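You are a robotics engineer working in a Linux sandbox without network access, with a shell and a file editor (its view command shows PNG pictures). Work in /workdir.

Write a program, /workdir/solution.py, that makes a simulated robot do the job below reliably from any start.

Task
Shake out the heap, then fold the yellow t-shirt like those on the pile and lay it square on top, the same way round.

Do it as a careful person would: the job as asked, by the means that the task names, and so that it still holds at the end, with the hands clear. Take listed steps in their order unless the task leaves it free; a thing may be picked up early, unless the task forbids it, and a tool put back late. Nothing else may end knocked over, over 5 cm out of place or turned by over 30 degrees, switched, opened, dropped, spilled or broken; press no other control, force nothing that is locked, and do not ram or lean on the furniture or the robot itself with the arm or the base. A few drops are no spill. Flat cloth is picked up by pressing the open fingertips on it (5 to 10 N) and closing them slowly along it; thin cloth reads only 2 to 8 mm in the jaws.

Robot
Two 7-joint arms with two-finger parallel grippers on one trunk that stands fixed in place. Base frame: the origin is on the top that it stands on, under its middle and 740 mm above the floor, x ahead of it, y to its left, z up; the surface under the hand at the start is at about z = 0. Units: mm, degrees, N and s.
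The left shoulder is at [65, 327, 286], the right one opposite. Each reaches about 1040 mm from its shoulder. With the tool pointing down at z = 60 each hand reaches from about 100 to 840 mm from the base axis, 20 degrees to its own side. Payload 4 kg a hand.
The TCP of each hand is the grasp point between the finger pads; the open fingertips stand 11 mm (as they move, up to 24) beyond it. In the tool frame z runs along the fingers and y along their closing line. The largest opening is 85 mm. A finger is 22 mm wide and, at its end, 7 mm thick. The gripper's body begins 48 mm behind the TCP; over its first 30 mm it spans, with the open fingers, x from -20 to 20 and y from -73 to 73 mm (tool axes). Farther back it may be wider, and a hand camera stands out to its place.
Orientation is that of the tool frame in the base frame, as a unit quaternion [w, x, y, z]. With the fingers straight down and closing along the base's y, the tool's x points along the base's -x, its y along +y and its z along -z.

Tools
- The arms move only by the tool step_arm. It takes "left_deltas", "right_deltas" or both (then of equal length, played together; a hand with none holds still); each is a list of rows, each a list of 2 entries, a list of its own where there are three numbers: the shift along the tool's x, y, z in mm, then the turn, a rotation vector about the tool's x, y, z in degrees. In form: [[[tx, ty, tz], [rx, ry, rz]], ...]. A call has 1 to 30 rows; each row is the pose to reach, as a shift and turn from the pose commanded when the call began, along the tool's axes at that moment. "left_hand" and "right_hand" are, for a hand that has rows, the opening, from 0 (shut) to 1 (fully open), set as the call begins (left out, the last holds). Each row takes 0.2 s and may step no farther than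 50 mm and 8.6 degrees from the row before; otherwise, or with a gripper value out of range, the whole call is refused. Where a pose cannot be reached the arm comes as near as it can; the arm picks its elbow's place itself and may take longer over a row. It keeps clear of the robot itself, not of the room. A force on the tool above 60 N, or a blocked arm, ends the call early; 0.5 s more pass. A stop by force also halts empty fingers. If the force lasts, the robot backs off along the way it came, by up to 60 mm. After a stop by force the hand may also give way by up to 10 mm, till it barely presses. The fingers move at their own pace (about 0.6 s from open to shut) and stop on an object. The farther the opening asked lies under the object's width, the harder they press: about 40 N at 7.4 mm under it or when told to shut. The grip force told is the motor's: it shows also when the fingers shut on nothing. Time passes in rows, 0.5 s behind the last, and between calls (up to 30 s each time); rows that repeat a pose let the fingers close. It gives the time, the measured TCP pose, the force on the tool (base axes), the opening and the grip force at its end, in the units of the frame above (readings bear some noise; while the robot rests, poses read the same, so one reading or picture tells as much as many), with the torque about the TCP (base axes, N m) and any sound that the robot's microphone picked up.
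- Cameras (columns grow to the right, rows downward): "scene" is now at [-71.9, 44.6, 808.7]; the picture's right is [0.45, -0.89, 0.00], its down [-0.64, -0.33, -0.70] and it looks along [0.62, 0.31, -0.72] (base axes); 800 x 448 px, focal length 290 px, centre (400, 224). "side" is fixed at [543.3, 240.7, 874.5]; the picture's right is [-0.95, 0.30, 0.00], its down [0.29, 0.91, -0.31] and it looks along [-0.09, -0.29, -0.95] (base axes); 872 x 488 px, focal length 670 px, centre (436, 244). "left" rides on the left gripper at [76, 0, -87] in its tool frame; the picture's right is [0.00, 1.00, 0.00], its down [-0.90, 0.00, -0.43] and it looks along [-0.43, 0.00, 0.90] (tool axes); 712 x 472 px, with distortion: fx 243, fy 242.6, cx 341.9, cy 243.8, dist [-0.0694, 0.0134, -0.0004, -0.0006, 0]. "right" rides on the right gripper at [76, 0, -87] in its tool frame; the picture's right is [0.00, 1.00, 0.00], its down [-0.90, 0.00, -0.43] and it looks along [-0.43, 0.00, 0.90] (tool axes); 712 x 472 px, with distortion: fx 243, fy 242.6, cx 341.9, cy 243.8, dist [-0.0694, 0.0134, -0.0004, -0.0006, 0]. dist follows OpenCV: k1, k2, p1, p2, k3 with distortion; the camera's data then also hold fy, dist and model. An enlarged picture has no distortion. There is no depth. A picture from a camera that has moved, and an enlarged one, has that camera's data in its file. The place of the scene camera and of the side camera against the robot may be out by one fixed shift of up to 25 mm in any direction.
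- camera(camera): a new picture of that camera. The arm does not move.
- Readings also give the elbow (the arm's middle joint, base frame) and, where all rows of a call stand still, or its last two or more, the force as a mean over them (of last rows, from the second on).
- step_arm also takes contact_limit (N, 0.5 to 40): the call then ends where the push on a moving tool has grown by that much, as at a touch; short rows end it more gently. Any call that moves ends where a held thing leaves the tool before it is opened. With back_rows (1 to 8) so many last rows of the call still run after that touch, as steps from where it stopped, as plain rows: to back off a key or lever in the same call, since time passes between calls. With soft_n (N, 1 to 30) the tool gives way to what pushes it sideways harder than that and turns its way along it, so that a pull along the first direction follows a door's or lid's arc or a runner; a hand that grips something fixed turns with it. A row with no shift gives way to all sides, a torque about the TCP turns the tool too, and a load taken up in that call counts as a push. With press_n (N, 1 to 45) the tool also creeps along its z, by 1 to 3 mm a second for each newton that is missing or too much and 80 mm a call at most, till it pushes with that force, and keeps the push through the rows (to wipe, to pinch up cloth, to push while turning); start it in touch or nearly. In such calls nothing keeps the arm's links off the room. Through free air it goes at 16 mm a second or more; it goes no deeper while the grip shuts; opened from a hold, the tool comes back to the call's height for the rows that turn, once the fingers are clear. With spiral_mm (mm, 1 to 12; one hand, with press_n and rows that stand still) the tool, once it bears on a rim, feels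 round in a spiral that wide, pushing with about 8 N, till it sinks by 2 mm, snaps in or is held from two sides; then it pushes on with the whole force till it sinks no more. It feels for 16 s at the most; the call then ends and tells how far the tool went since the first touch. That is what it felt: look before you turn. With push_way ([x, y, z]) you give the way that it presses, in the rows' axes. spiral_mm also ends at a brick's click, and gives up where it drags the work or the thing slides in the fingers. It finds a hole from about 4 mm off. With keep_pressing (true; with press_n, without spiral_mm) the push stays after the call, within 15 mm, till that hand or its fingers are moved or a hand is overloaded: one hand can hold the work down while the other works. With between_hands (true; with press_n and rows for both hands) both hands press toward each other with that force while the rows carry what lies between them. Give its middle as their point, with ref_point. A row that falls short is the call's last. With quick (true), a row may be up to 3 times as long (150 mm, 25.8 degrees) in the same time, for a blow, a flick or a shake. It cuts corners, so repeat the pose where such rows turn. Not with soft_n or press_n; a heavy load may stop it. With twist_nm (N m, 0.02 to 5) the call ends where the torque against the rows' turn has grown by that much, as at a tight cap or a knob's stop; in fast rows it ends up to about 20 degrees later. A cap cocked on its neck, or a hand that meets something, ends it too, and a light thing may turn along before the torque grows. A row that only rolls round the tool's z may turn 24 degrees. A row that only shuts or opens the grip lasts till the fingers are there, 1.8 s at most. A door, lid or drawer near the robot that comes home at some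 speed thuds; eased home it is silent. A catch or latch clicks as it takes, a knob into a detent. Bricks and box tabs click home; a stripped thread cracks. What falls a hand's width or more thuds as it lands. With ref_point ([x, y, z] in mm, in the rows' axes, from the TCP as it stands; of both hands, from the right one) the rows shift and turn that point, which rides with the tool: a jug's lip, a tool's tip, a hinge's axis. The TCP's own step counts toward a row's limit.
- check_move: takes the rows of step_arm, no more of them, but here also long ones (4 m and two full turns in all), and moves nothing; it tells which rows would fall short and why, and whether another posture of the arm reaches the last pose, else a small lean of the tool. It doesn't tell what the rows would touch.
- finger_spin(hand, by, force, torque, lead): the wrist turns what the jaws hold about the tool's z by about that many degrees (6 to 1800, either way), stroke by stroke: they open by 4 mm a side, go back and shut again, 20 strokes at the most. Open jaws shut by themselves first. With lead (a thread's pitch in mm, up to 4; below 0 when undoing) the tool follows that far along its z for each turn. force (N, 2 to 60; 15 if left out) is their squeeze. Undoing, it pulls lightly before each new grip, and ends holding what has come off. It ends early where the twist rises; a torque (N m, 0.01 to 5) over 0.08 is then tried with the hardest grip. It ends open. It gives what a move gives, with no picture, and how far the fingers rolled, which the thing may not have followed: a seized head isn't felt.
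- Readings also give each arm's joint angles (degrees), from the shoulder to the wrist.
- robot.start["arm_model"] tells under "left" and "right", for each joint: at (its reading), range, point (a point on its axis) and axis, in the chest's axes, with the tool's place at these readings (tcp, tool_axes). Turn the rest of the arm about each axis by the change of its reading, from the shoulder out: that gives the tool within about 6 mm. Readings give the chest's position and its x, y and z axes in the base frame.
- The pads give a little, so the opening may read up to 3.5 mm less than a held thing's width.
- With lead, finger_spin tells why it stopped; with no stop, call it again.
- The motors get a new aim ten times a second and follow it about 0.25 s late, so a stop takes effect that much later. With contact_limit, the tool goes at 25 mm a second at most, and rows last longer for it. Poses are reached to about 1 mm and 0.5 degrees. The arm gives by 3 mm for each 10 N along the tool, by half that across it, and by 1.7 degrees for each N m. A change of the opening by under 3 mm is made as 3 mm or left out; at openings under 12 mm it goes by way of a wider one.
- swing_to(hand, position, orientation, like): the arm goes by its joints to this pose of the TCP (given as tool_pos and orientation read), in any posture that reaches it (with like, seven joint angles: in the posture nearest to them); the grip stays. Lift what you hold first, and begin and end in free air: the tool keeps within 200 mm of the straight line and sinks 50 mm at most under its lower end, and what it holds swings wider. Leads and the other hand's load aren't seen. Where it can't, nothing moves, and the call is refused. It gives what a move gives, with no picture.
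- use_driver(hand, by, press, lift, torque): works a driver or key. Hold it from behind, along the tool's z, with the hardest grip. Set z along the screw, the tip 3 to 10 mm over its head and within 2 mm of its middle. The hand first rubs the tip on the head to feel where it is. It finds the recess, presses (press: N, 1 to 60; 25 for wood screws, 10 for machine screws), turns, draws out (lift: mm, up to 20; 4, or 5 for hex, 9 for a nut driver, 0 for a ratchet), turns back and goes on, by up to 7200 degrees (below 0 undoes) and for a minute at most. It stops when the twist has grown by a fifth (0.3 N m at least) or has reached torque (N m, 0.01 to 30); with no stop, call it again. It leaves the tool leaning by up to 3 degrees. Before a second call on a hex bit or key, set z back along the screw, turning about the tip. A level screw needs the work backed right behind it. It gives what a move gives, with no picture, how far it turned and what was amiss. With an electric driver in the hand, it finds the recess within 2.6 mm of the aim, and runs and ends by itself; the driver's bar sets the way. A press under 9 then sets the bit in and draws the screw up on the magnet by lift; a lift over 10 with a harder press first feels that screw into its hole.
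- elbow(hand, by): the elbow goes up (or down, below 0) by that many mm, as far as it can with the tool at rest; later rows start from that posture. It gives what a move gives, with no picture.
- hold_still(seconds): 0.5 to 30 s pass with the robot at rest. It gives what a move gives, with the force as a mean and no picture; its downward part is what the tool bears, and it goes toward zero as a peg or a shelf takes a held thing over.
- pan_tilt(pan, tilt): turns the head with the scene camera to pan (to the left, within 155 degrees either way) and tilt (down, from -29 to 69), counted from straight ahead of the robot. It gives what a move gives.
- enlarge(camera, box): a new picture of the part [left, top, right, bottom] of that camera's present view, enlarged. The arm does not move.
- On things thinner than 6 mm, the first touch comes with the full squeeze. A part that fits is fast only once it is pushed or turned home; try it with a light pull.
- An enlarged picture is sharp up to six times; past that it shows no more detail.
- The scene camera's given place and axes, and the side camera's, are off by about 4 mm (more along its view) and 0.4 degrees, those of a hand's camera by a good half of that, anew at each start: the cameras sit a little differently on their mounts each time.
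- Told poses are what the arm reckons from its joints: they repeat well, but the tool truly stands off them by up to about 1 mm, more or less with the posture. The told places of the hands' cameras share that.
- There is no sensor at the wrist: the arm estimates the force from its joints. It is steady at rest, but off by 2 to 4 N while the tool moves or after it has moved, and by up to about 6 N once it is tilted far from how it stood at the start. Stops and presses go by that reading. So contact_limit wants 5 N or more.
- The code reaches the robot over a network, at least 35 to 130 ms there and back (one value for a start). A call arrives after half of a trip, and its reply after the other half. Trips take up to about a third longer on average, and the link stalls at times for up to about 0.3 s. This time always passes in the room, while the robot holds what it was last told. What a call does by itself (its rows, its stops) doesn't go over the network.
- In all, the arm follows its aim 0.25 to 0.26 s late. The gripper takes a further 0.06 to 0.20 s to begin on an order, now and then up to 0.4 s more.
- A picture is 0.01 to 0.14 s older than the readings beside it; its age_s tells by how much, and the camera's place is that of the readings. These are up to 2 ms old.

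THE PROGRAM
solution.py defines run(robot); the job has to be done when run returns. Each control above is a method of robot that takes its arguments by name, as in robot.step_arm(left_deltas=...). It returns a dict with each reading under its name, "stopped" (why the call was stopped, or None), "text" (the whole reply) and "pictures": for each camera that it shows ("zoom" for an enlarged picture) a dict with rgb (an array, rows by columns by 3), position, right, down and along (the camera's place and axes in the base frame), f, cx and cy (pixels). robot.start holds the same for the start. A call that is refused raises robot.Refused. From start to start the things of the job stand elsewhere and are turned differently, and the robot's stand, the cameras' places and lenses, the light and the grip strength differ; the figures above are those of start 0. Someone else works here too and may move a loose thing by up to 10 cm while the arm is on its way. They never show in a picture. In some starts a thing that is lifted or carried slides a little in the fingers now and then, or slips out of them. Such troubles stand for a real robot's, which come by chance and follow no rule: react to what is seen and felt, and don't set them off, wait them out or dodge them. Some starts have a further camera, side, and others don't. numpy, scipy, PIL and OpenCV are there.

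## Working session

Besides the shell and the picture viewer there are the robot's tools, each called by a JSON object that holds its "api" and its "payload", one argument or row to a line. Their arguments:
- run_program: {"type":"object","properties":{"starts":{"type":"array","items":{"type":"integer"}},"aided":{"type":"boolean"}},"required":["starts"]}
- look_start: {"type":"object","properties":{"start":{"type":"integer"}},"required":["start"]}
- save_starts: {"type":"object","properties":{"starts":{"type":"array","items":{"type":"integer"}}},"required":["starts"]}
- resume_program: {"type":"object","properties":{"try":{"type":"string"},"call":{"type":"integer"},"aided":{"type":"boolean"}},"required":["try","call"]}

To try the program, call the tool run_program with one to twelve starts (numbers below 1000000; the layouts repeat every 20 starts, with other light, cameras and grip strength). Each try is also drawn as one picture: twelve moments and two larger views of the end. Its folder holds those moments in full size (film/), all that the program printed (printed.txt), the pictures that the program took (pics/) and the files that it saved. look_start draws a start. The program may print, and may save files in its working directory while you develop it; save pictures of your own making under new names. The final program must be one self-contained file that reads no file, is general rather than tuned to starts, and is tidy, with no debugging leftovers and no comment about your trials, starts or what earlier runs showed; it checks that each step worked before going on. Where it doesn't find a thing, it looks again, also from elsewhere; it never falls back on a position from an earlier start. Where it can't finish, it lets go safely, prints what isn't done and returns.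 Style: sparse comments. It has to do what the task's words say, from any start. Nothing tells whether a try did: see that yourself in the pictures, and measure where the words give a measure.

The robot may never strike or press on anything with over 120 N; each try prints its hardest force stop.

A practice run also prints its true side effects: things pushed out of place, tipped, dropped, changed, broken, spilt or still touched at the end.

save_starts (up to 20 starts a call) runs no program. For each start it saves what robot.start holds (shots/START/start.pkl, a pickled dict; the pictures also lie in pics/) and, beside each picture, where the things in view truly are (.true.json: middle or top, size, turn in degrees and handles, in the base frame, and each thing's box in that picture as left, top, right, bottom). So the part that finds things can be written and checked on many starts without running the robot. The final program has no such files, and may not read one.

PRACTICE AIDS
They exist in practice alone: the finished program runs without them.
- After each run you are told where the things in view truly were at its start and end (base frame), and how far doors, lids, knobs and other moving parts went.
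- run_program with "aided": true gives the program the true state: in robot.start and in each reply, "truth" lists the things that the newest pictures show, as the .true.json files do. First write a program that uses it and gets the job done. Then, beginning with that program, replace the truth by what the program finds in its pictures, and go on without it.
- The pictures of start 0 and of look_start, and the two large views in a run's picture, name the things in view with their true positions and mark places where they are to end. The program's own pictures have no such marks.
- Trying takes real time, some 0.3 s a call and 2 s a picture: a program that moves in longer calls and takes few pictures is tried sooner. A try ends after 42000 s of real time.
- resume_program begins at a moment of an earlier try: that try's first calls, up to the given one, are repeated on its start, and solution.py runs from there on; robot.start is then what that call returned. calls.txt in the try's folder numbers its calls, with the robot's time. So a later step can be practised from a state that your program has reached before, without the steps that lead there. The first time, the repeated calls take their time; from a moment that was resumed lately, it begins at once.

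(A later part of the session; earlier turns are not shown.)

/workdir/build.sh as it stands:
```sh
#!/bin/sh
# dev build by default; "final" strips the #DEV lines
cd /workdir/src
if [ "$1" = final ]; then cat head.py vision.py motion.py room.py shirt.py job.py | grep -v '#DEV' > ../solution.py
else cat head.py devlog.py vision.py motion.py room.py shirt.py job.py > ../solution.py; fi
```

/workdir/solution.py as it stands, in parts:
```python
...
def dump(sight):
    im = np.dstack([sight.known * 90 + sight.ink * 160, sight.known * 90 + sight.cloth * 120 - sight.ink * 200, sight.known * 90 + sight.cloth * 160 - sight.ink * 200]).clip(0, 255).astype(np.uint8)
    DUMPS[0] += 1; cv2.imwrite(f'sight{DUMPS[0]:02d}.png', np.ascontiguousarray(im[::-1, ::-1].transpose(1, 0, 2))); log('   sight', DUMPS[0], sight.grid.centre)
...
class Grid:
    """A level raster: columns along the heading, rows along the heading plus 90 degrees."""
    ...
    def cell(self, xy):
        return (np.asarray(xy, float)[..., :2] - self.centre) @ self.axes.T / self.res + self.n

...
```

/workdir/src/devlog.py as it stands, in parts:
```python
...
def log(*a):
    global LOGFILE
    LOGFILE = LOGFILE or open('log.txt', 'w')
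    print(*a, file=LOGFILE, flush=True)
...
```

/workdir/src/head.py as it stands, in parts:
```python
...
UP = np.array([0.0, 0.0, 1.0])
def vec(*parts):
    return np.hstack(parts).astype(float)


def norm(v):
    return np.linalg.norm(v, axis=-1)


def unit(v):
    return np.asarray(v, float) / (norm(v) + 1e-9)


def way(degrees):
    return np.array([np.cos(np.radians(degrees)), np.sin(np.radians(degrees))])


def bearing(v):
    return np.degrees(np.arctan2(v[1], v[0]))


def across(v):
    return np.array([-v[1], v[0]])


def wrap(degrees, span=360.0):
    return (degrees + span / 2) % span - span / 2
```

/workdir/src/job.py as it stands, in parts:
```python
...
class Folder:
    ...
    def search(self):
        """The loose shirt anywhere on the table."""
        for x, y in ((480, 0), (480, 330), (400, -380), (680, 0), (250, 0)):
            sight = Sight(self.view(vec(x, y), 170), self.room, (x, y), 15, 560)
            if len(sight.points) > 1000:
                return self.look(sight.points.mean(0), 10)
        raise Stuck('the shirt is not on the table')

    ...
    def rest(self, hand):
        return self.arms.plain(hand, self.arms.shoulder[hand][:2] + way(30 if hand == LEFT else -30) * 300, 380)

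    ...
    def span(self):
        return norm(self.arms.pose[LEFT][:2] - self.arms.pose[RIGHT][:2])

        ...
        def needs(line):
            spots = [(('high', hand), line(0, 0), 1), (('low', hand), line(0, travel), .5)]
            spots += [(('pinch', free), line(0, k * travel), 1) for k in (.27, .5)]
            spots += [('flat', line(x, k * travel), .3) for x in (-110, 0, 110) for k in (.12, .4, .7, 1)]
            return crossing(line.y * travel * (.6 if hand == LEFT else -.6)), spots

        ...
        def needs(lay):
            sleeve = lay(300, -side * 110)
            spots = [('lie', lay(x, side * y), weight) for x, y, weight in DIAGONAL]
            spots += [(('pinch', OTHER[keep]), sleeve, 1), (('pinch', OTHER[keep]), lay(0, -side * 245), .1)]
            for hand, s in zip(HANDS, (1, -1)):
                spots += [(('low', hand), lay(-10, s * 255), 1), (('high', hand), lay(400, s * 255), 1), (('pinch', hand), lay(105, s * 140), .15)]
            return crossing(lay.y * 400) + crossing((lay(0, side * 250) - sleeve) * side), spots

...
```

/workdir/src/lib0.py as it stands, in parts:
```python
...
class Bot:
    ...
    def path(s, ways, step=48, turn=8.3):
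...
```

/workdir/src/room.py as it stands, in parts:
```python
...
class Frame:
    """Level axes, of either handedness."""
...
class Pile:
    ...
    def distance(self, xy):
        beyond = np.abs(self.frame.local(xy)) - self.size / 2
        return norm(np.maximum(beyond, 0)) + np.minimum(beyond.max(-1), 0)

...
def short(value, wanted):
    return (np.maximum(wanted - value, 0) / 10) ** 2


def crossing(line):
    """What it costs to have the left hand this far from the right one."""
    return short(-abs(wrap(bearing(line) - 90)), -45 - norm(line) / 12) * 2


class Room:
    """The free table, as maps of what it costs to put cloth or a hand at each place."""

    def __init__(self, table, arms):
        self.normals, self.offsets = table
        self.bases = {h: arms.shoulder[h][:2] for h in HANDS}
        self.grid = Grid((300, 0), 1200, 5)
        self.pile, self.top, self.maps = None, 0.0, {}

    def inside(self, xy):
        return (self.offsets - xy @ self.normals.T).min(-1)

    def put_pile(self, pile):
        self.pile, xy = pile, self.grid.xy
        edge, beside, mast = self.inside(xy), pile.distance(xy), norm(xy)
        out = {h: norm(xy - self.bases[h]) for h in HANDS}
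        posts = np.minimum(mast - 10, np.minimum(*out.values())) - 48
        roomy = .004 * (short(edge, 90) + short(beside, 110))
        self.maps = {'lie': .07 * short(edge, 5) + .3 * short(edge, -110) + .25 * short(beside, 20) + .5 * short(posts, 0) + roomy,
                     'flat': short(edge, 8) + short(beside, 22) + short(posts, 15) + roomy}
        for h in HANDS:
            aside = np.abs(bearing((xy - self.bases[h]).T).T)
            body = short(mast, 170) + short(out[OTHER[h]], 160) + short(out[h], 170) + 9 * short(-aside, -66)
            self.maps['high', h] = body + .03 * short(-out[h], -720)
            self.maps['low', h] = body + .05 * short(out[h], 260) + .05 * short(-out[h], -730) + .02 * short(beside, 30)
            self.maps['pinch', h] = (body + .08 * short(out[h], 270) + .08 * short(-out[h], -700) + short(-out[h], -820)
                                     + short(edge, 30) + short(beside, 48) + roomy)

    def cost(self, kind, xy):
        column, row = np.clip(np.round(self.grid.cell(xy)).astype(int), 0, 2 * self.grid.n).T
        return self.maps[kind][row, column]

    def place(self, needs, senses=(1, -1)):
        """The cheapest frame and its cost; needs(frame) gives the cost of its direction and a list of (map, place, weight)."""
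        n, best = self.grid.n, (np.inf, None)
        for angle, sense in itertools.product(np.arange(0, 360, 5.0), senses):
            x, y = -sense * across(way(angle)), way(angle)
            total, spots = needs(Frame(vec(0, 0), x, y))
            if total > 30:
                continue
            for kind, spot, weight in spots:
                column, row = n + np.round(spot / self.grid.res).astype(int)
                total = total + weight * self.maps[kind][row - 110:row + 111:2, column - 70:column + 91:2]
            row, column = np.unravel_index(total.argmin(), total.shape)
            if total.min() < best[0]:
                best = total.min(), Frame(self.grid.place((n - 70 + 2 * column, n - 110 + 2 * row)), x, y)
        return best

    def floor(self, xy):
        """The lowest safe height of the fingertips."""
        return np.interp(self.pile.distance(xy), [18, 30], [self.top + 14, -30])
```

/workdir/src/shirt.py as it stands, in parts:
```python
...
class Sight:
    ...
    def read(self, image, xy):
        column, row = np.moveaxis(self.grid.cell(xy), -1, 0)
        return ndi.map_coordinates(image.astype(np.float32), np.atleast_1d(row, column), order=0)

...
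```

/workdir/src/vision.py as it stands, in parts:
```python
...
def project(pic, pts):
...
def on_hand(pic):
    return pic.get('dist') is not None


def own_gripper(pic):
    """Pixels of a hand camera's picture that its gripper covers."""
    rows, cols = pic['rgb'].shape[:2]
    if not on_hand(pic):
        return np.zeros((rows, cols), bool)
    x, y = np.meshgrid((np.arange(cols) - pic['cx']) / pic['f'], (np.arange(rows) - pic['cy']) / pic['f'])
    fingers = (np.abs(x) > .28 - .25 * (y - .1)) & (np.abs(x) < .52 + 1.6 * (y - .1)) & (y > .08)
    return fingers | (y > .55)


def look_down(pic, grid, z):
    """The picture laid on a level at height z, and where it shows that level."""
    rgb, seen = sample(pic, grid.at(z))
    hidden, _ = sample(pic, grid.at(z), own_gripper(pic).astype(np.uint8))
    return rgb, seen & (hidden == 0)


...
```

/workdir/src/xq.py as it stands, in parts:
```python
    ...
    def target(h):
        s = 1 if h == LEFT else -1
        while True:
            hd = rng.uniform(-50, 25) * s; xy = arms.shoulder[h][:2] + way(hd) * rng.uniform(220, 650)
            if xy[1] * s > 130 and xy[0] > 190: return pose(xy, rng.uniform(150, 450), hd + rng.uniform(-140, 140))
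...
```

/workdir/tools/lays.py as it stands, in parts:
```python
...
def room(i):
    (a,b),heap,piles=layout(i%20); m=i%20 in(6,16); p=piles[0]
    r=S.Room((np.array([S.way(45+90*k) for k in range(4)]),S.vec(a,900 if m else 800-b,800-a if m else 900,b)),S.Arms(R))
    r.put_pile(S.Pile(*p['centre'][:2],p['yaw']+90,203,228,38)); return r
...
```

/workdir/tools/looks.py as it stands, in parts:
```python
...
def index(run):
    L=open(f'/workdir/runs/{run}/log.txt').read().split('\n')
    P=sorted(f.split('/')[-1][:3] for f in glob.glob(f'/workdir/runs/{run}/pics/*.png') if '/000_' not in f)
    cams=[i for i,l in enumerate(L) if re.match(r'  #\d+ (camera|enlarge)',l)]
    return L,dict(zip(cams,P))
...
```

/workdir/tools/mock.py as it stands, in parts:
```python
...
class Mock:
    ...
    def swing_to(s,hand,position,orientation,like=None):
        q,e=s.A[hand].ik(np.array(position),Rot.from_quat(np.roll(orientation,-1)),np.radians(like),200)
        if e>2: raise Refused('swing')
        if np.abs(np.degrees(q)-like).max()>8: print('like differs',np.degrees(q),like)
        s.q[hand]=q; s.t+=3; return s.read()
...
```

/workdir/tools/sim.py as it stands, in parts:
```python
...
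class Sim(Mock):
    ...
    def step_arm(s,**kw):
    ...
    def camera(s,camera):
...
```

View /workdir/v/c.png

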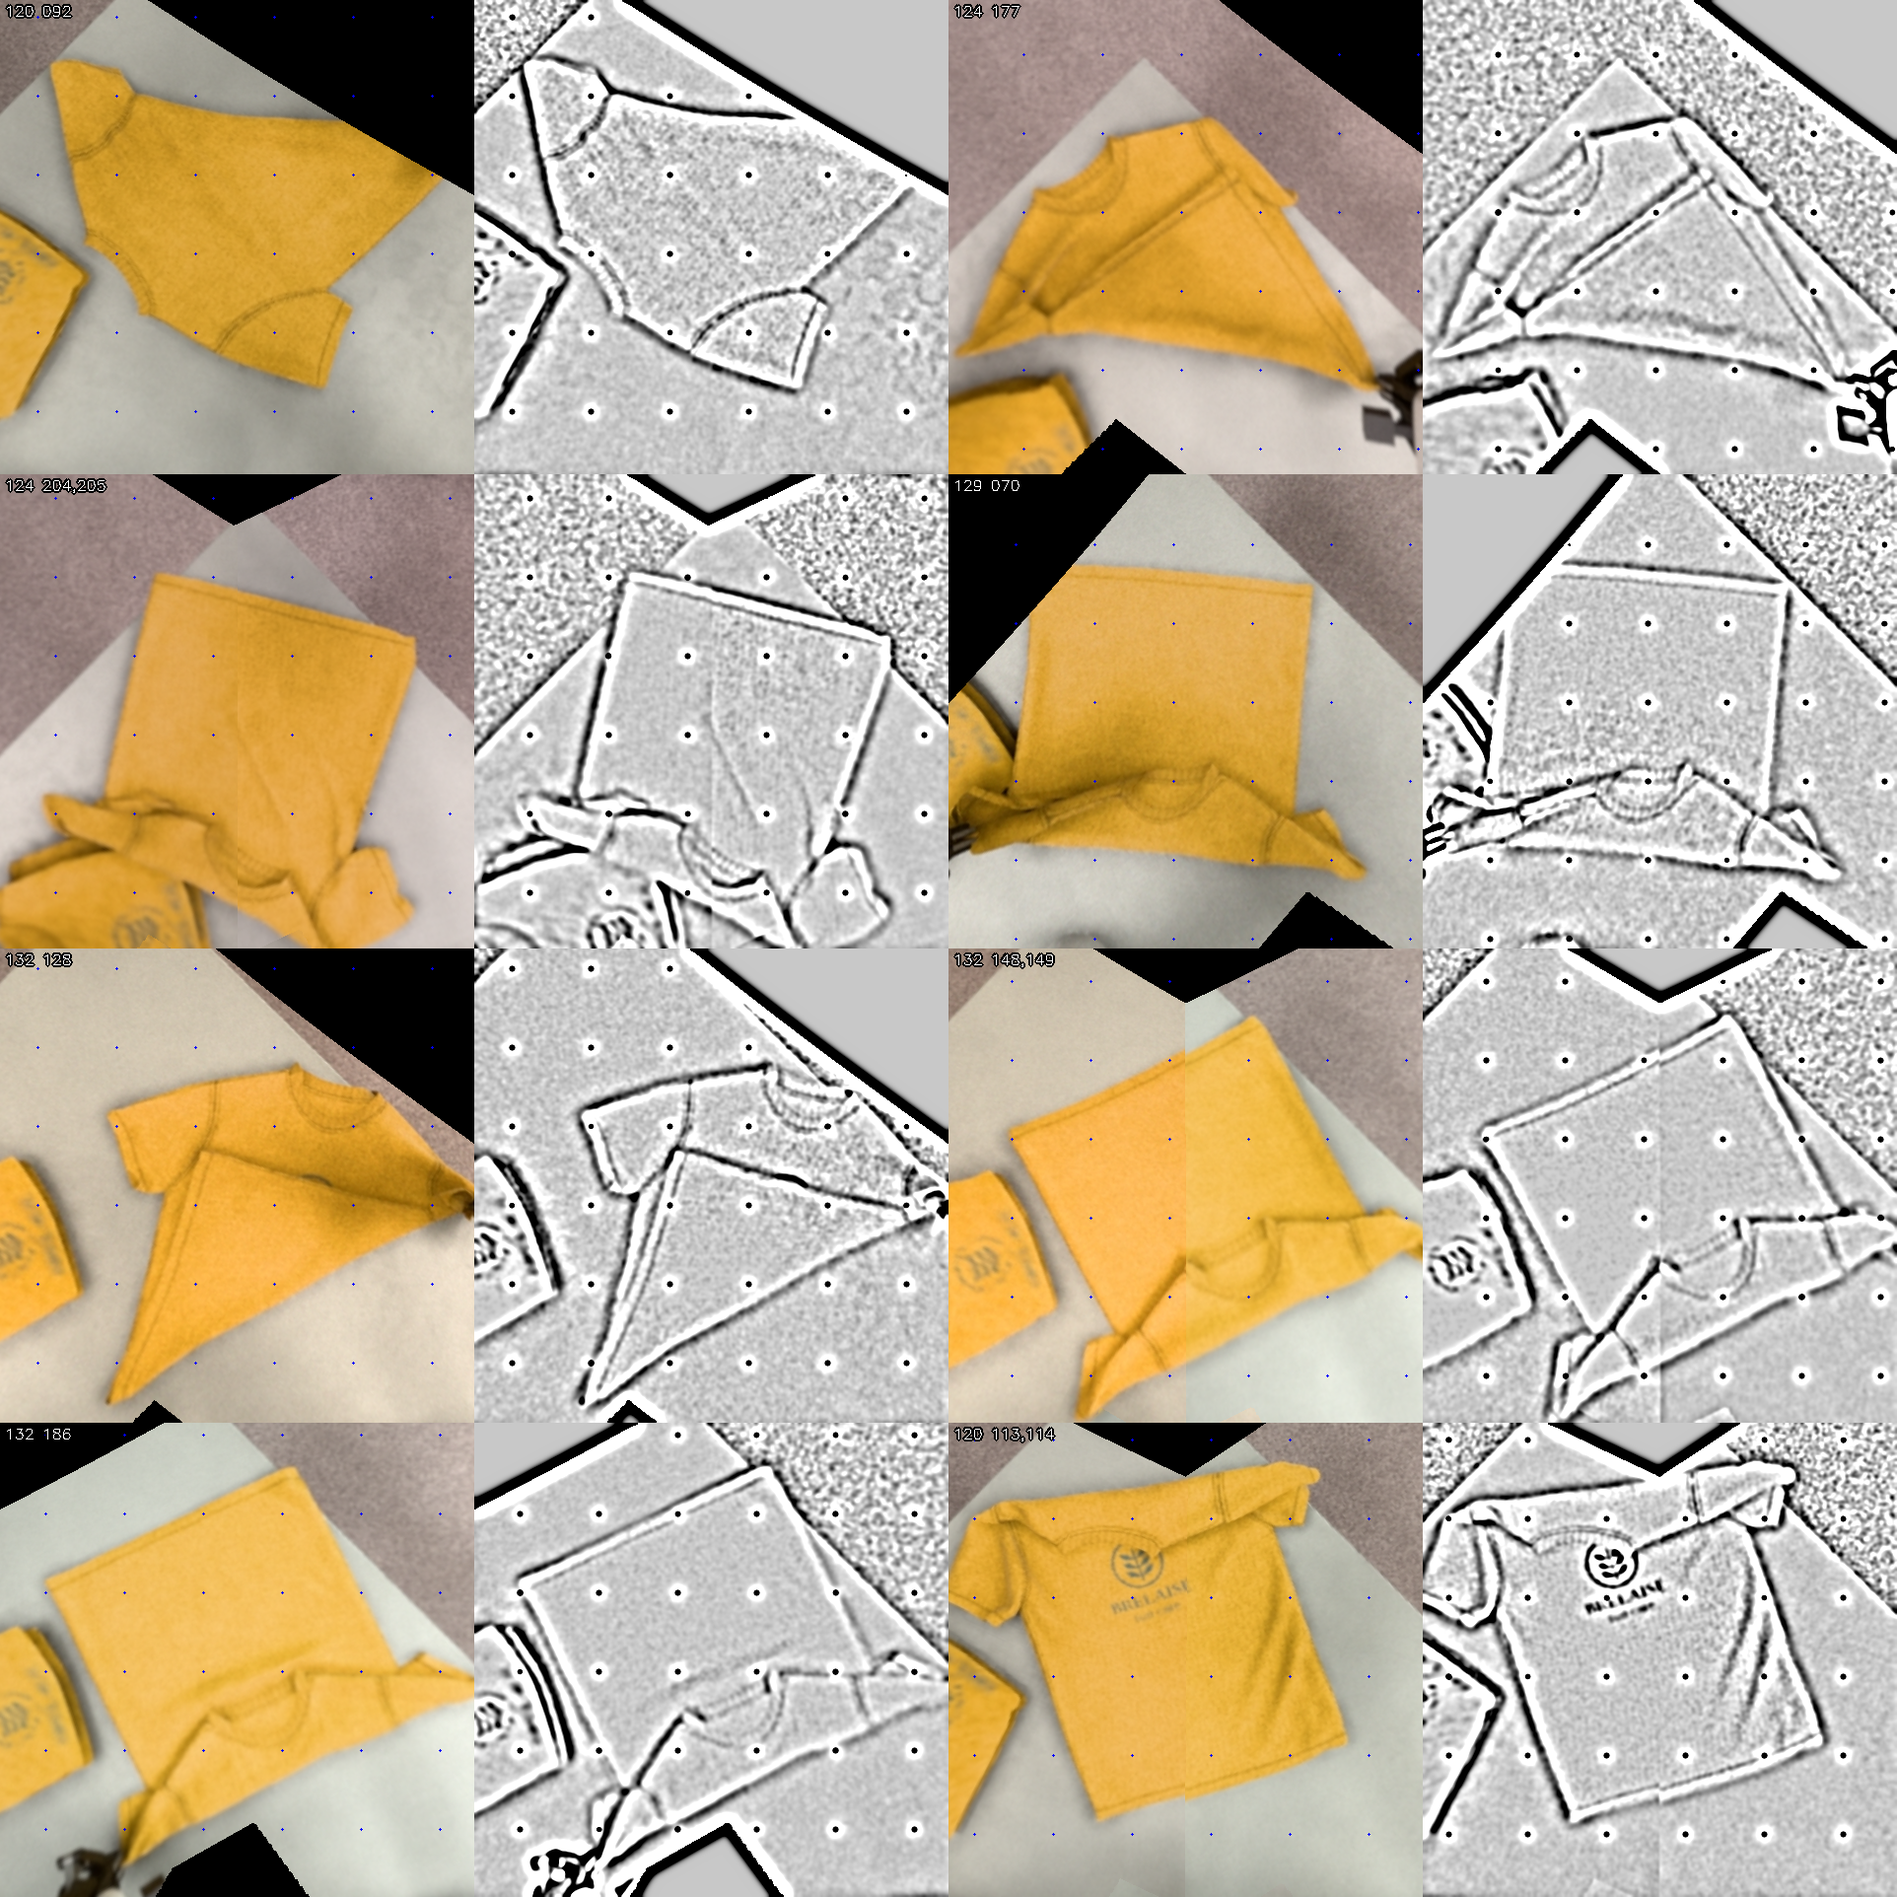

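```bash
cd /workdir && cat src/lib0.py | head -50; python3 - <<'E'
import sys; sys.path[:0]=['/workdir','/workdir/tools']
import numpy as np,cv2,json
import solution as S
from tops import pic
ims=[]
for run,n in (('014_start120',None),):
    import glob
    for f in sorted(glob.glob(f'runs/{run}/pics/*_s*.png'))[-4:]: print(f); ims.append(cv2.imread(f))
cv2.imwrite('v/c.png',np.vstack([np.hstack(ims[:2]),np.hstack(ims[2:])]))
E
```

```text
import time, pickle
import numpy as np, cv2
from scipy.spatial.transform import Rotation as Rot, Slerp
np.set_printoptions(precision=0, suppress=True)
UP = np.array([0, 0, 1.0])
def V(*a): return np.array(a, float)
def unit(v): v = np.asarray(v, float); return v / (np.linalg.norm(v) + 1e-12)
def aim(yaw=0.0, tilt=0.0, roll=0.0):
    "tool down, tilted toward heading yaw, then rolled about its own z"
    return Rot.from_euler('ZYZ', [yaw, 180 - tilt, roll], degrees=True)

class Arm:
    def __init__(s, m, chest):
        s.at = np.radians(m['at']); s.lim = np.radians(m['range'])
        s.pt = np.array(m['point']) + chest; s.ax = np.array([unit(a) for a in m['axis']])
        s.tcp = np.array(m['tcp']) + chest; s.R = Rot.from_matrix(np.array(m['tool_axes']).T).as_matrix()
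        s.K = np.array([np.cross(np.eye(3), a) for a in s.ax]); s.K2 = s.K @ s.K
    def fk(s, q):
        d = q - s.at
        Rs = np.eye(3) + np.sin(d)[:, None, None] * s.K + (1 - np.cos(d))[:, None, None] * s.K2
        R = np.eye(3); t = np.zeros(3); P = np.empty((7, 3)); A = np.empty((7, 3))
        for i in range(7):
            P[i] = R @ s.pt[i] + t; A[i] = R @ s.ax[i]
            R = R @ Rs[i]; t = P[i] - R @ s.pt[i]
        return R @ s.tcp + t, R @ s.R, P, A
    def ik(s, p, R, q, n=60):
        R = R.as_matrix(); q = q.copy(); lo, hi = s.lim[:, 0] + .04, s.lim[:, 1] - .04
        for _ in range(n):
            t, M, P, A = s.fk(q)
            e = np.r_[p - t, 300 * cv2.Rodrigues(R @ M.T)[0].ravel()]
            err = np.linalg.norm(e)
            if err < 1: break
            J = np.vstack([np.cross(A, t - P).T, 300 * A.T])
            e *= min(1, 120 / err)
            dq = J.T @ np.linalg.solve(J @ J.T + 200 * np.eye(6), e)
            stuck = ((q + dq < lo) | (q + dq > hi))
            if stuck.any():
                J[:, stuck] = 0; dq = J.T @ np.linalg.solve(J @ J.T + 200 * np.eye(6), e)
            q = np.clip(q + dq, lo, hi)
        return q, err

class Bot:
    def __init__(s, robot):
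        s.r = robot; s.last = robot.start; s.t0 = time.time()
    def pose(s, h):
        q = s.last[h + '_orientation']
        return np.array(s.last[h + '_tool_pos'], float), Rot.from_quat([q[1], q[2], q[3], q[0]])
    def log(s, tag):
        L = s.last
        ex = [l for l in L['text'].split('\n') if not l.startswith(('left_', 'right_', 'chest', 'head', 'time', 'left joints', 'right joints'))]
runs/014_start120/pics/127_side.png
runs/014_start120/pics/148_side.png
runs/014_start120/pics/151_side.png
runs/014_start120/pics/154_side.png
```

View /workdir/v/c.png

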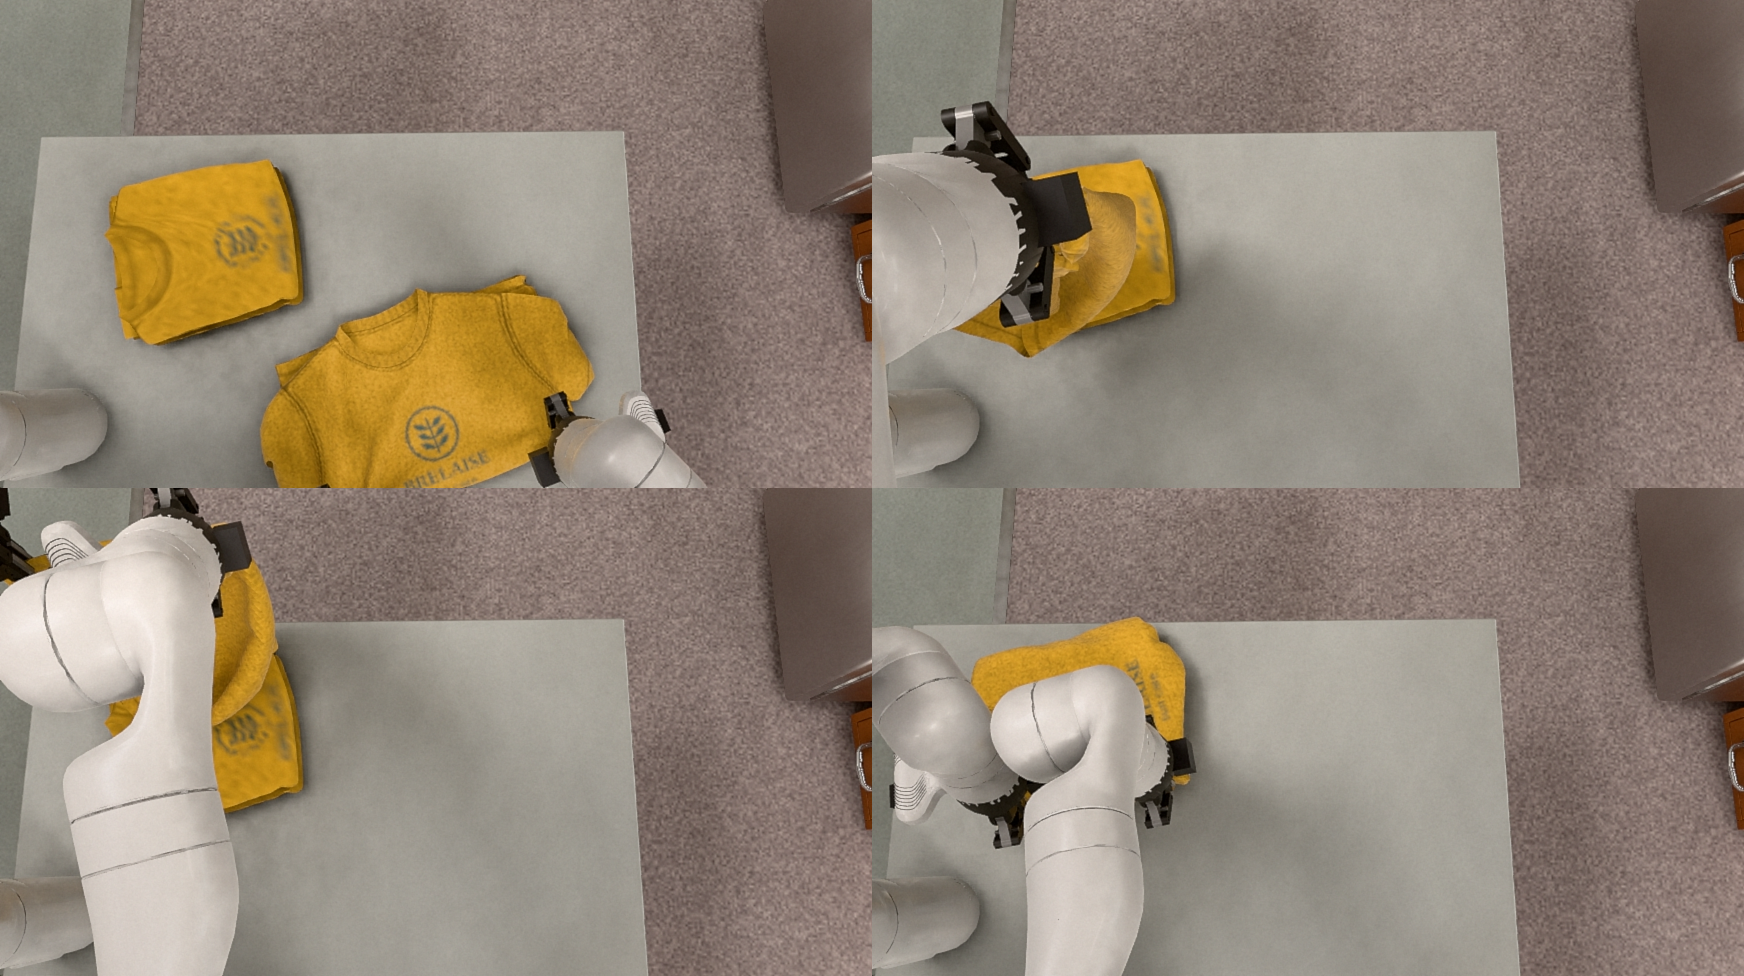

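```bash
cd /workdir && python3 - <<'E'
import re
p='src/vision.py'; s=open(p).read()
s=s.replace('''def own_gripper(pic):
    """Pixels of a hand camera's picture that its gripper covers."""
    rows, cols = pic['rgb'].shape[:2]
    if not on_hand(pic):
        return np.zeros((rows, cols), bool)
    x, y = np.meshgrid((np.arange(cols) - pic['cx']) / pic['f'], (np.arange(rows) - pic['cy']) / pic['f'])
    fingers = (np.abs(x) > .28 - .25 * (y - .1)) & (np.abs(x) < .52 + 1.6 * (y - .1)) & (y > .08)
    return fingers | (y > .55)
''','''def covered(pic):
    """Pixels of a hand camera's picture that its own gripper or the other arm covers."""
    rows, cols = pic['rgb'].shape[:2]
    x, y = np.meshgrid((np.arange(cols) - pic['cx']) / pic['f'], (np.arange(rows) - pic['cy']) / pic['f'])
    fingers = (np.abs(x) > .28 - .25 * (y - .1)) & (np.abs(x) < .52 + 1.6 * (y - .1)) & (y > .08)
    mask = ((fingers | (y > .55)) & on_hand(pic)).astype(np.uint8)
    for centre, radius in zip(*pic.get('other arm', ())):
        u, v = project(pic, centre)
        if u > -1e4:
            cv2.circle(mask, (int(u), int(v)), int(1.15 * radius * pic['f'] / ((centre - pic['position']) @ pic['along'])), 1, -1)
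    return mask
''')
s=s.replace("own_gripper(pic).astype(np.uint8))","covered(pic))")
open(p,'w').write(s)
E
cat > src/motion.py <<'E'
# ---------------------------------------------------------------- arms

LEFT, RIGHT = HANDS = ('left', 'right')
OTHER = {LEFT: RIGHT, RIGHT: LEFT}
TIP = 24.0  # the shut fingertips stand this far beyond the TCP
WRIST_PLAY = 158.0
# Balls round the camera, its counterpart and the jaws: their places from the fingertips in the tool's axes, and radii.
HAND = np.array([(76, 0, -111, 33), (60, 0, -165, 33), (-50, 0, -135, 25), (0, 52, -75, 22), (0, -52, -75, 22), (0, 0, -75, 30), (0, 0, -30, 22)])


def pose(xy, z, yaw, lean=(0, 0)):
    """Place of the shut fingertips, bearing of the camera's side, and the fingers' lean as a level vector in degrees."""
    return vec(xy[:2], z, yaw, lean)


def at_height(p, z):
    return pose(p, z, p[3], p[4:])


def pointing(lean):
    angle = norm(lean)[..., None]
    return np.concatenate([np.radians(lean) * np.sinc(angle / 180), -np.cos(np.radians(angle))], -1)


def orientation(p):
    return Rot.from_rotvec(vec(-across(p[4:]), 0), degrees=True) * Rot.from_euler('ZX', [p[3], 180], degrees=True)


class Arms:
    def __init__(self, robot):
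        self.robot, self.now = robot, robot.start
        self.shoulder, self.links, self.pose = {}, {}, {}
        for hand in HANDS:
            model = robot.start['arm_model'][hand]
            joints = np.array(model['point']) + robot.start['chest position']
            self.shoulder[hand] = vec(joints[0][:2], joints[1][2])
            ends = np.vstack([joints[[1, 3, 5]], vec(model['tcp']) + robot.start['chest position']])
            self.links[hand] = norm(np.diff(ends, axis=0)) + [0, 0, TIP]
            self.pose[hand] = self.read_pose(hand, 0)

    def turn(self, hand):
        return Rot.from_quat(np.roll(self.now[hand + '_orientation'], -1))

    def tip(self, hand):
        return vec(self.now[hand + '_tool_pos']) + self.turn(hand).apply(UP * TIP)

    def width(self, hand):
        return self.now[hand + '_grip_width']

    def force(self, hand):
        return vec(self.now[hand + '_ft_force'])

    def swivel(self, hand):
        return abs(self.now[hand + '_joint angles'][2])

    def read_pose(self, hand, near):
        fingers = self.turn(hand).apply(UP)
        lean = unit(fingers[:2]) * np.degrees(np.arccos(np.clip(-fingers[2], -1, 1)))
        level = Rot.from_rotvec(vec(across(lean), 0), degrees=True) * self.turn(hand)
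        return vec(self.tip(hand), near + wrap(bearing(level.apply([1, 0, 0])) - near), lean)

    def at(self, hand, xy=None, z=None, yaw=None):
        """The hand's present pose with these parts changed."""
        p = self.pose[hand]
        return pose(*[old if new is None else new for old, new in zip((p[:2], p[2], p[3]), (xy, z, yaw))], p[4:])

    def heading(self, hand, p):
        return bearing(vec(p)[:2] - self.shoulder[hand][:2])

    def plain(self, hand, xy, z):
        return pose(xy, z, self.heading(hand, xy))

    def bends(self, hand, p, lean):
        """Turn of the arm, then its shoulder, elbow and wrist angles, with the elbow uppermost."""
        upper, fore, tool = self.links[hand]
        fingers = pointing(lean)
        d = p[:3] - tool * fingers - self.shoulder[hand]
        r, z = norm(d[..., :2]), d[..., 2]
        elbow = np.arccos(np.clip((r * r + z * z - upper ** 2 - fore ** 2) / (2 * upper * fore), -1, 1))
        shoulder = np.arctan2(r, z) - np.arctan2(fore * np.sin(elbow), upper + fore * np.cos(elbow))
        outward = (d[..., :2] * fingers[..., :2]).sum(-1) / r
        wrist = np.arccos(np.clip(outward * np.sin(shoulder + elbow) + fingers[..., 2] * np.cos(shoulder + elbow), -1, 1))
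        return np.degrees([np.arctan2(d[..., 1], d[..., 0]), shoulder, elbow, wrist])

    def reaching_lean(self, hand, p, along=None, limit=100):
        """The lean nearest to the pose's own, changed along one bearing, with which the arm gets there."""
        heading = self.heading(hand, p)
        changes = np.arange(-limit, limit, .5)
        leans = p[4:] + changes[np.argsort(np.abs(changes)), None] * way(heading if along is None else along)
        turn, _, elbow, wrist = self.bends(hand, p, leans)
        good = (elbow > 28) & (elbow < 139) & (wrist < 106) & (np.abs(wrap(turn - heading)) < 60)
        return leans[good.argmax()] if good.any() else None

    def reachable(self, hand, p, along=None, limit=100):
        """The pose with its lean and yaw changed as far as the arm needs."""
        lean = self.reaching_lean(hand, p, along, limit)
        lean = p[4:] if lean is None else lean
        turn = self.bends(hand, p, lean)[0]
        return pose(p, p[2], np.clip(p[3], turn - WRIST_PLAY, turn + WRIST_PLAY), lean)

    def balls(self, hand, p):
        """Centres and radii of balls that cover the arm in this pose."""
        p = self.reachable(hand, p)
        (turn, slope, _, _), (upper, _, tool) = self.bends(hand, p, p[4:]), self.links[hand]
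        shoulder, fingers = self.shoulder[hand], pointing(p[4:])
        joints = [shoulder * [1, 1, 0], shoulder, shoulder + upper * vec(way(turn) * way(slope)[1], way(slope)[0]),
                  p[:3] - tool * fingers, p[:3] - 120 * fingers]
        arm = np.vstack([np.linspace(a, b, 9)[1:] for a, b in zip(joints, joints[1:])])
        return np.vstack([arm, p[:3] + orientation(p).apply(HAND[:, :3])]), vec([50] * 24, [45] * 8, HAND[:, 3])

    def gap(self, poses):
        """The room between the two arms; a hand without a pose stays where it is."""
        (a, ra), (b, rb) = (self.balls(h, poses.get(h, self.pose[h])) for h in HANDS)
        return (norm(a[:, None] - b) - ra[:, None] - rb).min()

    def least_gap(self, *ways):
        """The least room between the arms on the way from the first of these poses to the last."""
        at, least = {**self.pose, **ways[0]}, self.gap(ways[0])
        for goal in ways[1:]:
            n = int(max(np.abs(p - at[h]).max() for h, p in goal.items()) / 45) + 1
            for k in np.arange(1, n + 1) / n:
                least = min(least, self.gap({h: at[h] + (goal.get(h, at[h]) - at[h]) * k for h in HANDS}))
            at.update(goal)
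        return least

    def swing(self, hand, p):
        aim = self.reachable(hand, p)
        turn, shoulder, elbow, wrist = self.bends(hand, aim, aim[4:])
        like = vec(turn if hand == RIGHT else -turn, shoulder, 0, elbow, 0, wrist, turn - aim[3])
        self.now = self.robot.swing_to(hand=hand, position=(p[:3] - orientation(aim).apply(UP * TIP)).tolist(),
                                       orientation=np.roll(orientation(aim).as_quat(), 1).tolist(), like=like.tolist())
        self.pose[hand] = p

    def raise_elbow(self, hand, play=22):
        """Takes the elbow back to the top if it has wandered; the tool stays at rest."""
        if play < self.swivel(hand) < 85 and abs(self.now[hand + '_joint angles'][1]) > 12:
            self.now = self.robot.elbow(hand=hand, by=150)

    def settle(self, hand, play):
        """Restores the usual posture, by a swing if need be; tells whether the arm has it."""
        self.raise_elbow(hand)
        try:
            if self.swivel(hand) > play:
                self.swing(hand, self.pose[hand])
        except self.robot.Refused:
            log('REFUSED')  #DEV
            return False
        return True

    def aimed(self, hand):
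        """The TCP's commanded place and turn: a pressing tool stands back from its aim."""
        fingers = self.turn(hand).apply(UP)
        push = -self.force(hand) @ fingers
        return vec(self.now[hand + '_tool_pos']) + fingers * .3 * push * (push > 5), self.turn(hand)

    def rows(self, ways, step, twist):
        """Cuts a list of {hand: pose} into rows of TCP places and turns, short enough for the tool and for every joint."""
        def state(hand, p):
            p = self.reachable(hand, p)
            angles, turn = self.bends(hand, p, p[4:]), orientation(p)
            return p[:3] - turn.apply(UP * TIP), turn, vec(angles, angles[0] - p[3])

        def length(a, b):
            return max(norm(b[0] - a[0]) / step, np.degrees((a[1].inv() * b[1]).magnitude()) / twist, np.abs(b[2] - a[2]).max() / 10.5, 1e-6)

        def between(a, b, k):
            return a[0] + k * (b[0] - a[0]), a[1] * Rot.from_rotvec(k * (a[1].inv() * b[1]).as_rotvec()), a[2] + k * (b[2] - a[2])

        at = {h: self.pose[h] for h in HANDS if any(h in w for w in ways)}
        rows = [{h: (*self.aimed(h), state(h, p)[2]) for h, p in at.items()}]
        for goal in ways:
            goal = {**at, **goal}
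            n = int(max(np.abs(goal[h] - at[h]).max() for h in at) / 12) + 1
            fine = [rows[-1]] + [{h: state(h, at[h] + (goal[h] - at[h]) * k) for h in at} for k in np.arange(1, n + 1) / n]
            cost = np.cumsum([0] + [max(length(a[h], b[h]) for h in at) for a, b in zip(fine, fine[1:])])
            for c in np.linspace(0, cost[-1], int(np.ceil(cost[-1])) + 1)[1:]:
                i = min(np.searchsorted(cost, c), n)
                rows.append({h: between(fine[i - 1][h], fine[i][h], (c - cost[i - 1]) / (cost[i] - cost[i - 1])) for h in at})
            at = goal
        return rows[1:], at

    def deltas(self, rows):
        call = {}
        for hand in rows[0]:
            origin, turn = self.aimed(hand)
            call[hand + '_deltas'] = [[turn.inv().apply(r[hand][0] - origin).tolist(),
                                       (turn.inv() * r[hand][1]).as_rotvec(degrees=True).tolist()] for r in rows]
        return call

    def move(self, *ways, step=46, grip=None, **options):
        """Runs through the poses, with the openings (mm) set first; tells whether the hands got to the last."""
        grip = grip or {}
        ways = [{**{h: self.pose[h] for h in grip}, **(ways[0] if ways else {})}, *ways[1:]]
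        if step > 48:
            options['quick'] = True
        rows, goal = self.rows(ways, step, 16 if step > 48 else 8)
        for first in range(0, len(rows), 30):
            part = rows[first:first + 30]
            self.now = self.robot.step_arm(**self.deltas(part), **{h + '_hand': w / 85 for h, w in grip.items()}, **options)
            if self.now['stopped'] or any(norm(self.aimed(h)[0] - part[-1][h][0]) > 8 for h in goal):
                break
        arrived = all(norm(self.tip(h) - goal[h][:3]) < 14 for h in goal)
        for hand, p in goal.items():
            self.pose[hand] = p if arrived else self.read_pose(hand, p[3])
        return arrived

    def viewpoint(self, hand, target, z=400, beside=None):
        """A pose from which the hand's camera looks down on the target, clear of the other hand's pose if that is given."""
        heading = self.heading(hand, target)
        for tilt in sorted(np.arange(-30, 66, 2.0), key=lambda t: abs(t - 12)):
            c, s = way(tilt)
            back = 76 * c - 111 * s + (z + 76 * s + 111 * c) * np.tan(np.radians(tilt - 12))
            p = pose(target[:2] - way(heading) * back, z, heading, way(heading) * tilt)
            if (p[:2] - self.shoulder[hand][:2]) @ way(heading) > 230 and self.reaching_lean(hand, p, limit=.5) is not None:
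                if beside is None or self.gap({hand: p, OTHER[hand]: beside}) > 50:
                    return p
        return self.plain(hand, self.shoulder[hand][:2] + way(heading) * 300, z)

    def picture(self, camera):
        pic = self.robot.camera(camera=camera)['pictures'][camera]
        if camera in HANDS:
            pic['other arm'] = self.balls(OTHER[camera], self.pose[OTHER[camera]])
        return pic


E
```

```text
(no output)
```

```bash
cd /workdir && sed -i 's/(-50, 0, -135, 25)/(-38, 0, -135, 22)/' src/motion.py && python3 - <<'E'
p='src/room.py'; s=open(p).read()
s=s[:s.index('class Room:')]+'''class Room:
    """The free table, as maps of what it costs to put cloth or a hand at each place."""

    def __init__(self, table, arms):
        self.normals, self.offsets = table
        self.arms, self.bases = arms, {h: arms.shoulder[h][:2] for h in HANDS}
        self.grid = Grid((300, 0), 1250, 5)
        self.pile, self.top, self.maps = None, 0.0, {}
        self.whim, self.chance = 0.0, np.random.default_rng(0)

    def inside(self, xy):
        return (self.offsets - xy @ self.normals.T).min(-1)

    def put_pile(self, pile):
        self.pile, xy = pile, self.grid.xy
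        edge, beside, mast = self.inside(xy), pile.distance(xy), norm(xy)
        out = {h: norm(xy - self.bases[h]) for h in HANDS}
        posts = np.minimum(mast - 10, np.minimum(*out.values())) - 48
        roomy = .004 * (short(edge, 90) + short(beside, 110))
        maps = {'lie': .07 * short(edge, 5) + .3 * short(edge, -110) + .25 * short(beside, 20) + .5 * short(posts, 0) + roomy,
                'flat': short(edge, 8) + short(beside, 22) + short(posts, 15) + roomy}
        for h in HANDS:
            aside = np.abs(bearing((xy - self.bases[h]).T).T)
            body = short(mast, 170) + short(out[OTHER[h]], 160) + short(out[h], 170) + 9 * short(-aside, -66)
            maps['high', h] = body + .03 * short(-out[h], -720)
            maps['low', h] = body + .05 * short(out[h], 260) + .05 * short(-out[h], -730) + .05 * short(beside, 35)
            maps['pinch', h] = (body + .08 * short(out[h], 270) + .08 * short(-out[h], -700) + short(-out[h], -820)
                                + short(edge, 30) + short(beside, 48) + roomy)
        self.maps = {kind: values.astype(np.float32) for kind, values in maps.items()}

    def cost(self, kind, xy):
        column, row = np.clip(np.round(self.grid.cell(xy)).astype(int), 0, 2 * self.grid.n).T
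        return self.maps[kind][row, column]

    def crowding(self, left, right):
        """What it costs to have the fingertips at these two points."""
        yaw = bearing(left - right)
        gap = self.arms.gap({LEFT: pose(left, left[2], wrap(yaw)), RIGHT: pose(right, right[2], wrap(yaw + 180))})
        return crossing((left - right)[:2]) + .6 * short(gap, 50)

    def place(self, spots, pairs, senses):
        """The cheapest frame and its cost, for a list of (map, point, weight) and pairs of places of the two hands in it."""
        n, options = self.grid.n, []
        for angle, sense in itertools.product(np.arange(0, 360, 5.0), senses):
            axes = np.array([-sense * across(way(angle)), way(angle)])
            if sum(crossing((left - right)[:2] @ axes) for left, right in pairs) > 30:
                continue
            total = self.whim * self.chance.random()
            for kind, point, weight in spots:
                column, row = n + np.round(point[:2] @ axes / self.grid.res).astype(int)
                total = total + weight * self.maps[kind][row - 110:row + 111:2, column - 70:column + 91:2]
            row, column = np.unravel_index(total.argmin(), total.shape)
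            options.append((total.min(), Frame(self.grid.place((n - 70 + 2 * column, n - 110 + 2 * row)), *axes)))
        best = np.inf, None
        for cost, frame in sorted(options, key=lambda option: option[0]):
            if cost < best[0]:
                cost += sum(self.crowding(*[vec(frame.place(p[:2]), p[2]) for p in pair]) for pair in pairs)
                best = min(best, (cost, frame), key=lambda option: option[0])
        return best

    def floor(self, xy):
        """The lowest safe height of the fingertips."""
        return np.interp(self.pile.distance(xy), [18, 30], [self.top + 14, -30])


'''
open(p,'w').write(s)
E
cat > /tmp/nk2.py <<'E'
import sys; sys.path[:0]=['/workdir','/workdir/tools']
import glob,re,numpy as np,ast,pickle
import looks
from tops import pic
from lays import room
import solution as S
cases=[]
for run in sorted(glob.glob('/workdir/runs/01[14]_start*')):
    run=run.split('/')[-1]; L,P=looks.index(run)
    for i,l in enumerate(L):
        if 'look/view' not in l: continue
        ns=[]; j=i+1; tr=None
        while j<len(L) and (j in P or 'TRUE' in L[j]):
            if j in P:
                ns.append(P[j]); m=re.search(r'truth (\[\[.*?\]\]) (\[.*?\])',L[j]); tr=m and np.array(ast.literal_eval(m[1])+[ast.literal_eval(m[2])],float) if m else tr
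            j+=1
        nxt=[x for x in L[j:j+7] if 'shirt fit' in x]
        if not nxt or not ns: continue
        sp=[x for x in L[:i] if re.search(r'/spread \d+ L.* R',x)][-2:]; span=[x for x in L[:i] if x.startswith('span')]
        if len(sp)<2: continue
        (l0,r0),(l1,r1)=[[np.array(v.split(),float) for v in re.findall(r' [LR]\[([^\]]*)\]',x)] for x in sp]
        y=S.unit((l1-r1)[:2]); x=S.across(y); x*=np.sign(x@(l0+r0-l1-r1)[:2])
        cases.append((run,ns,(l1+r1)[:2]/2,x,y,float(span[-1].split()[1]),tr))
        print(run,ns,span[-1],nxt[0][:70])
pickle.dump(cases,open('/workdir/tools/cases.pkl','wb'))
E
./build.sh; python3 /tmp/nk2.py | wc -l
```

```text
37
```

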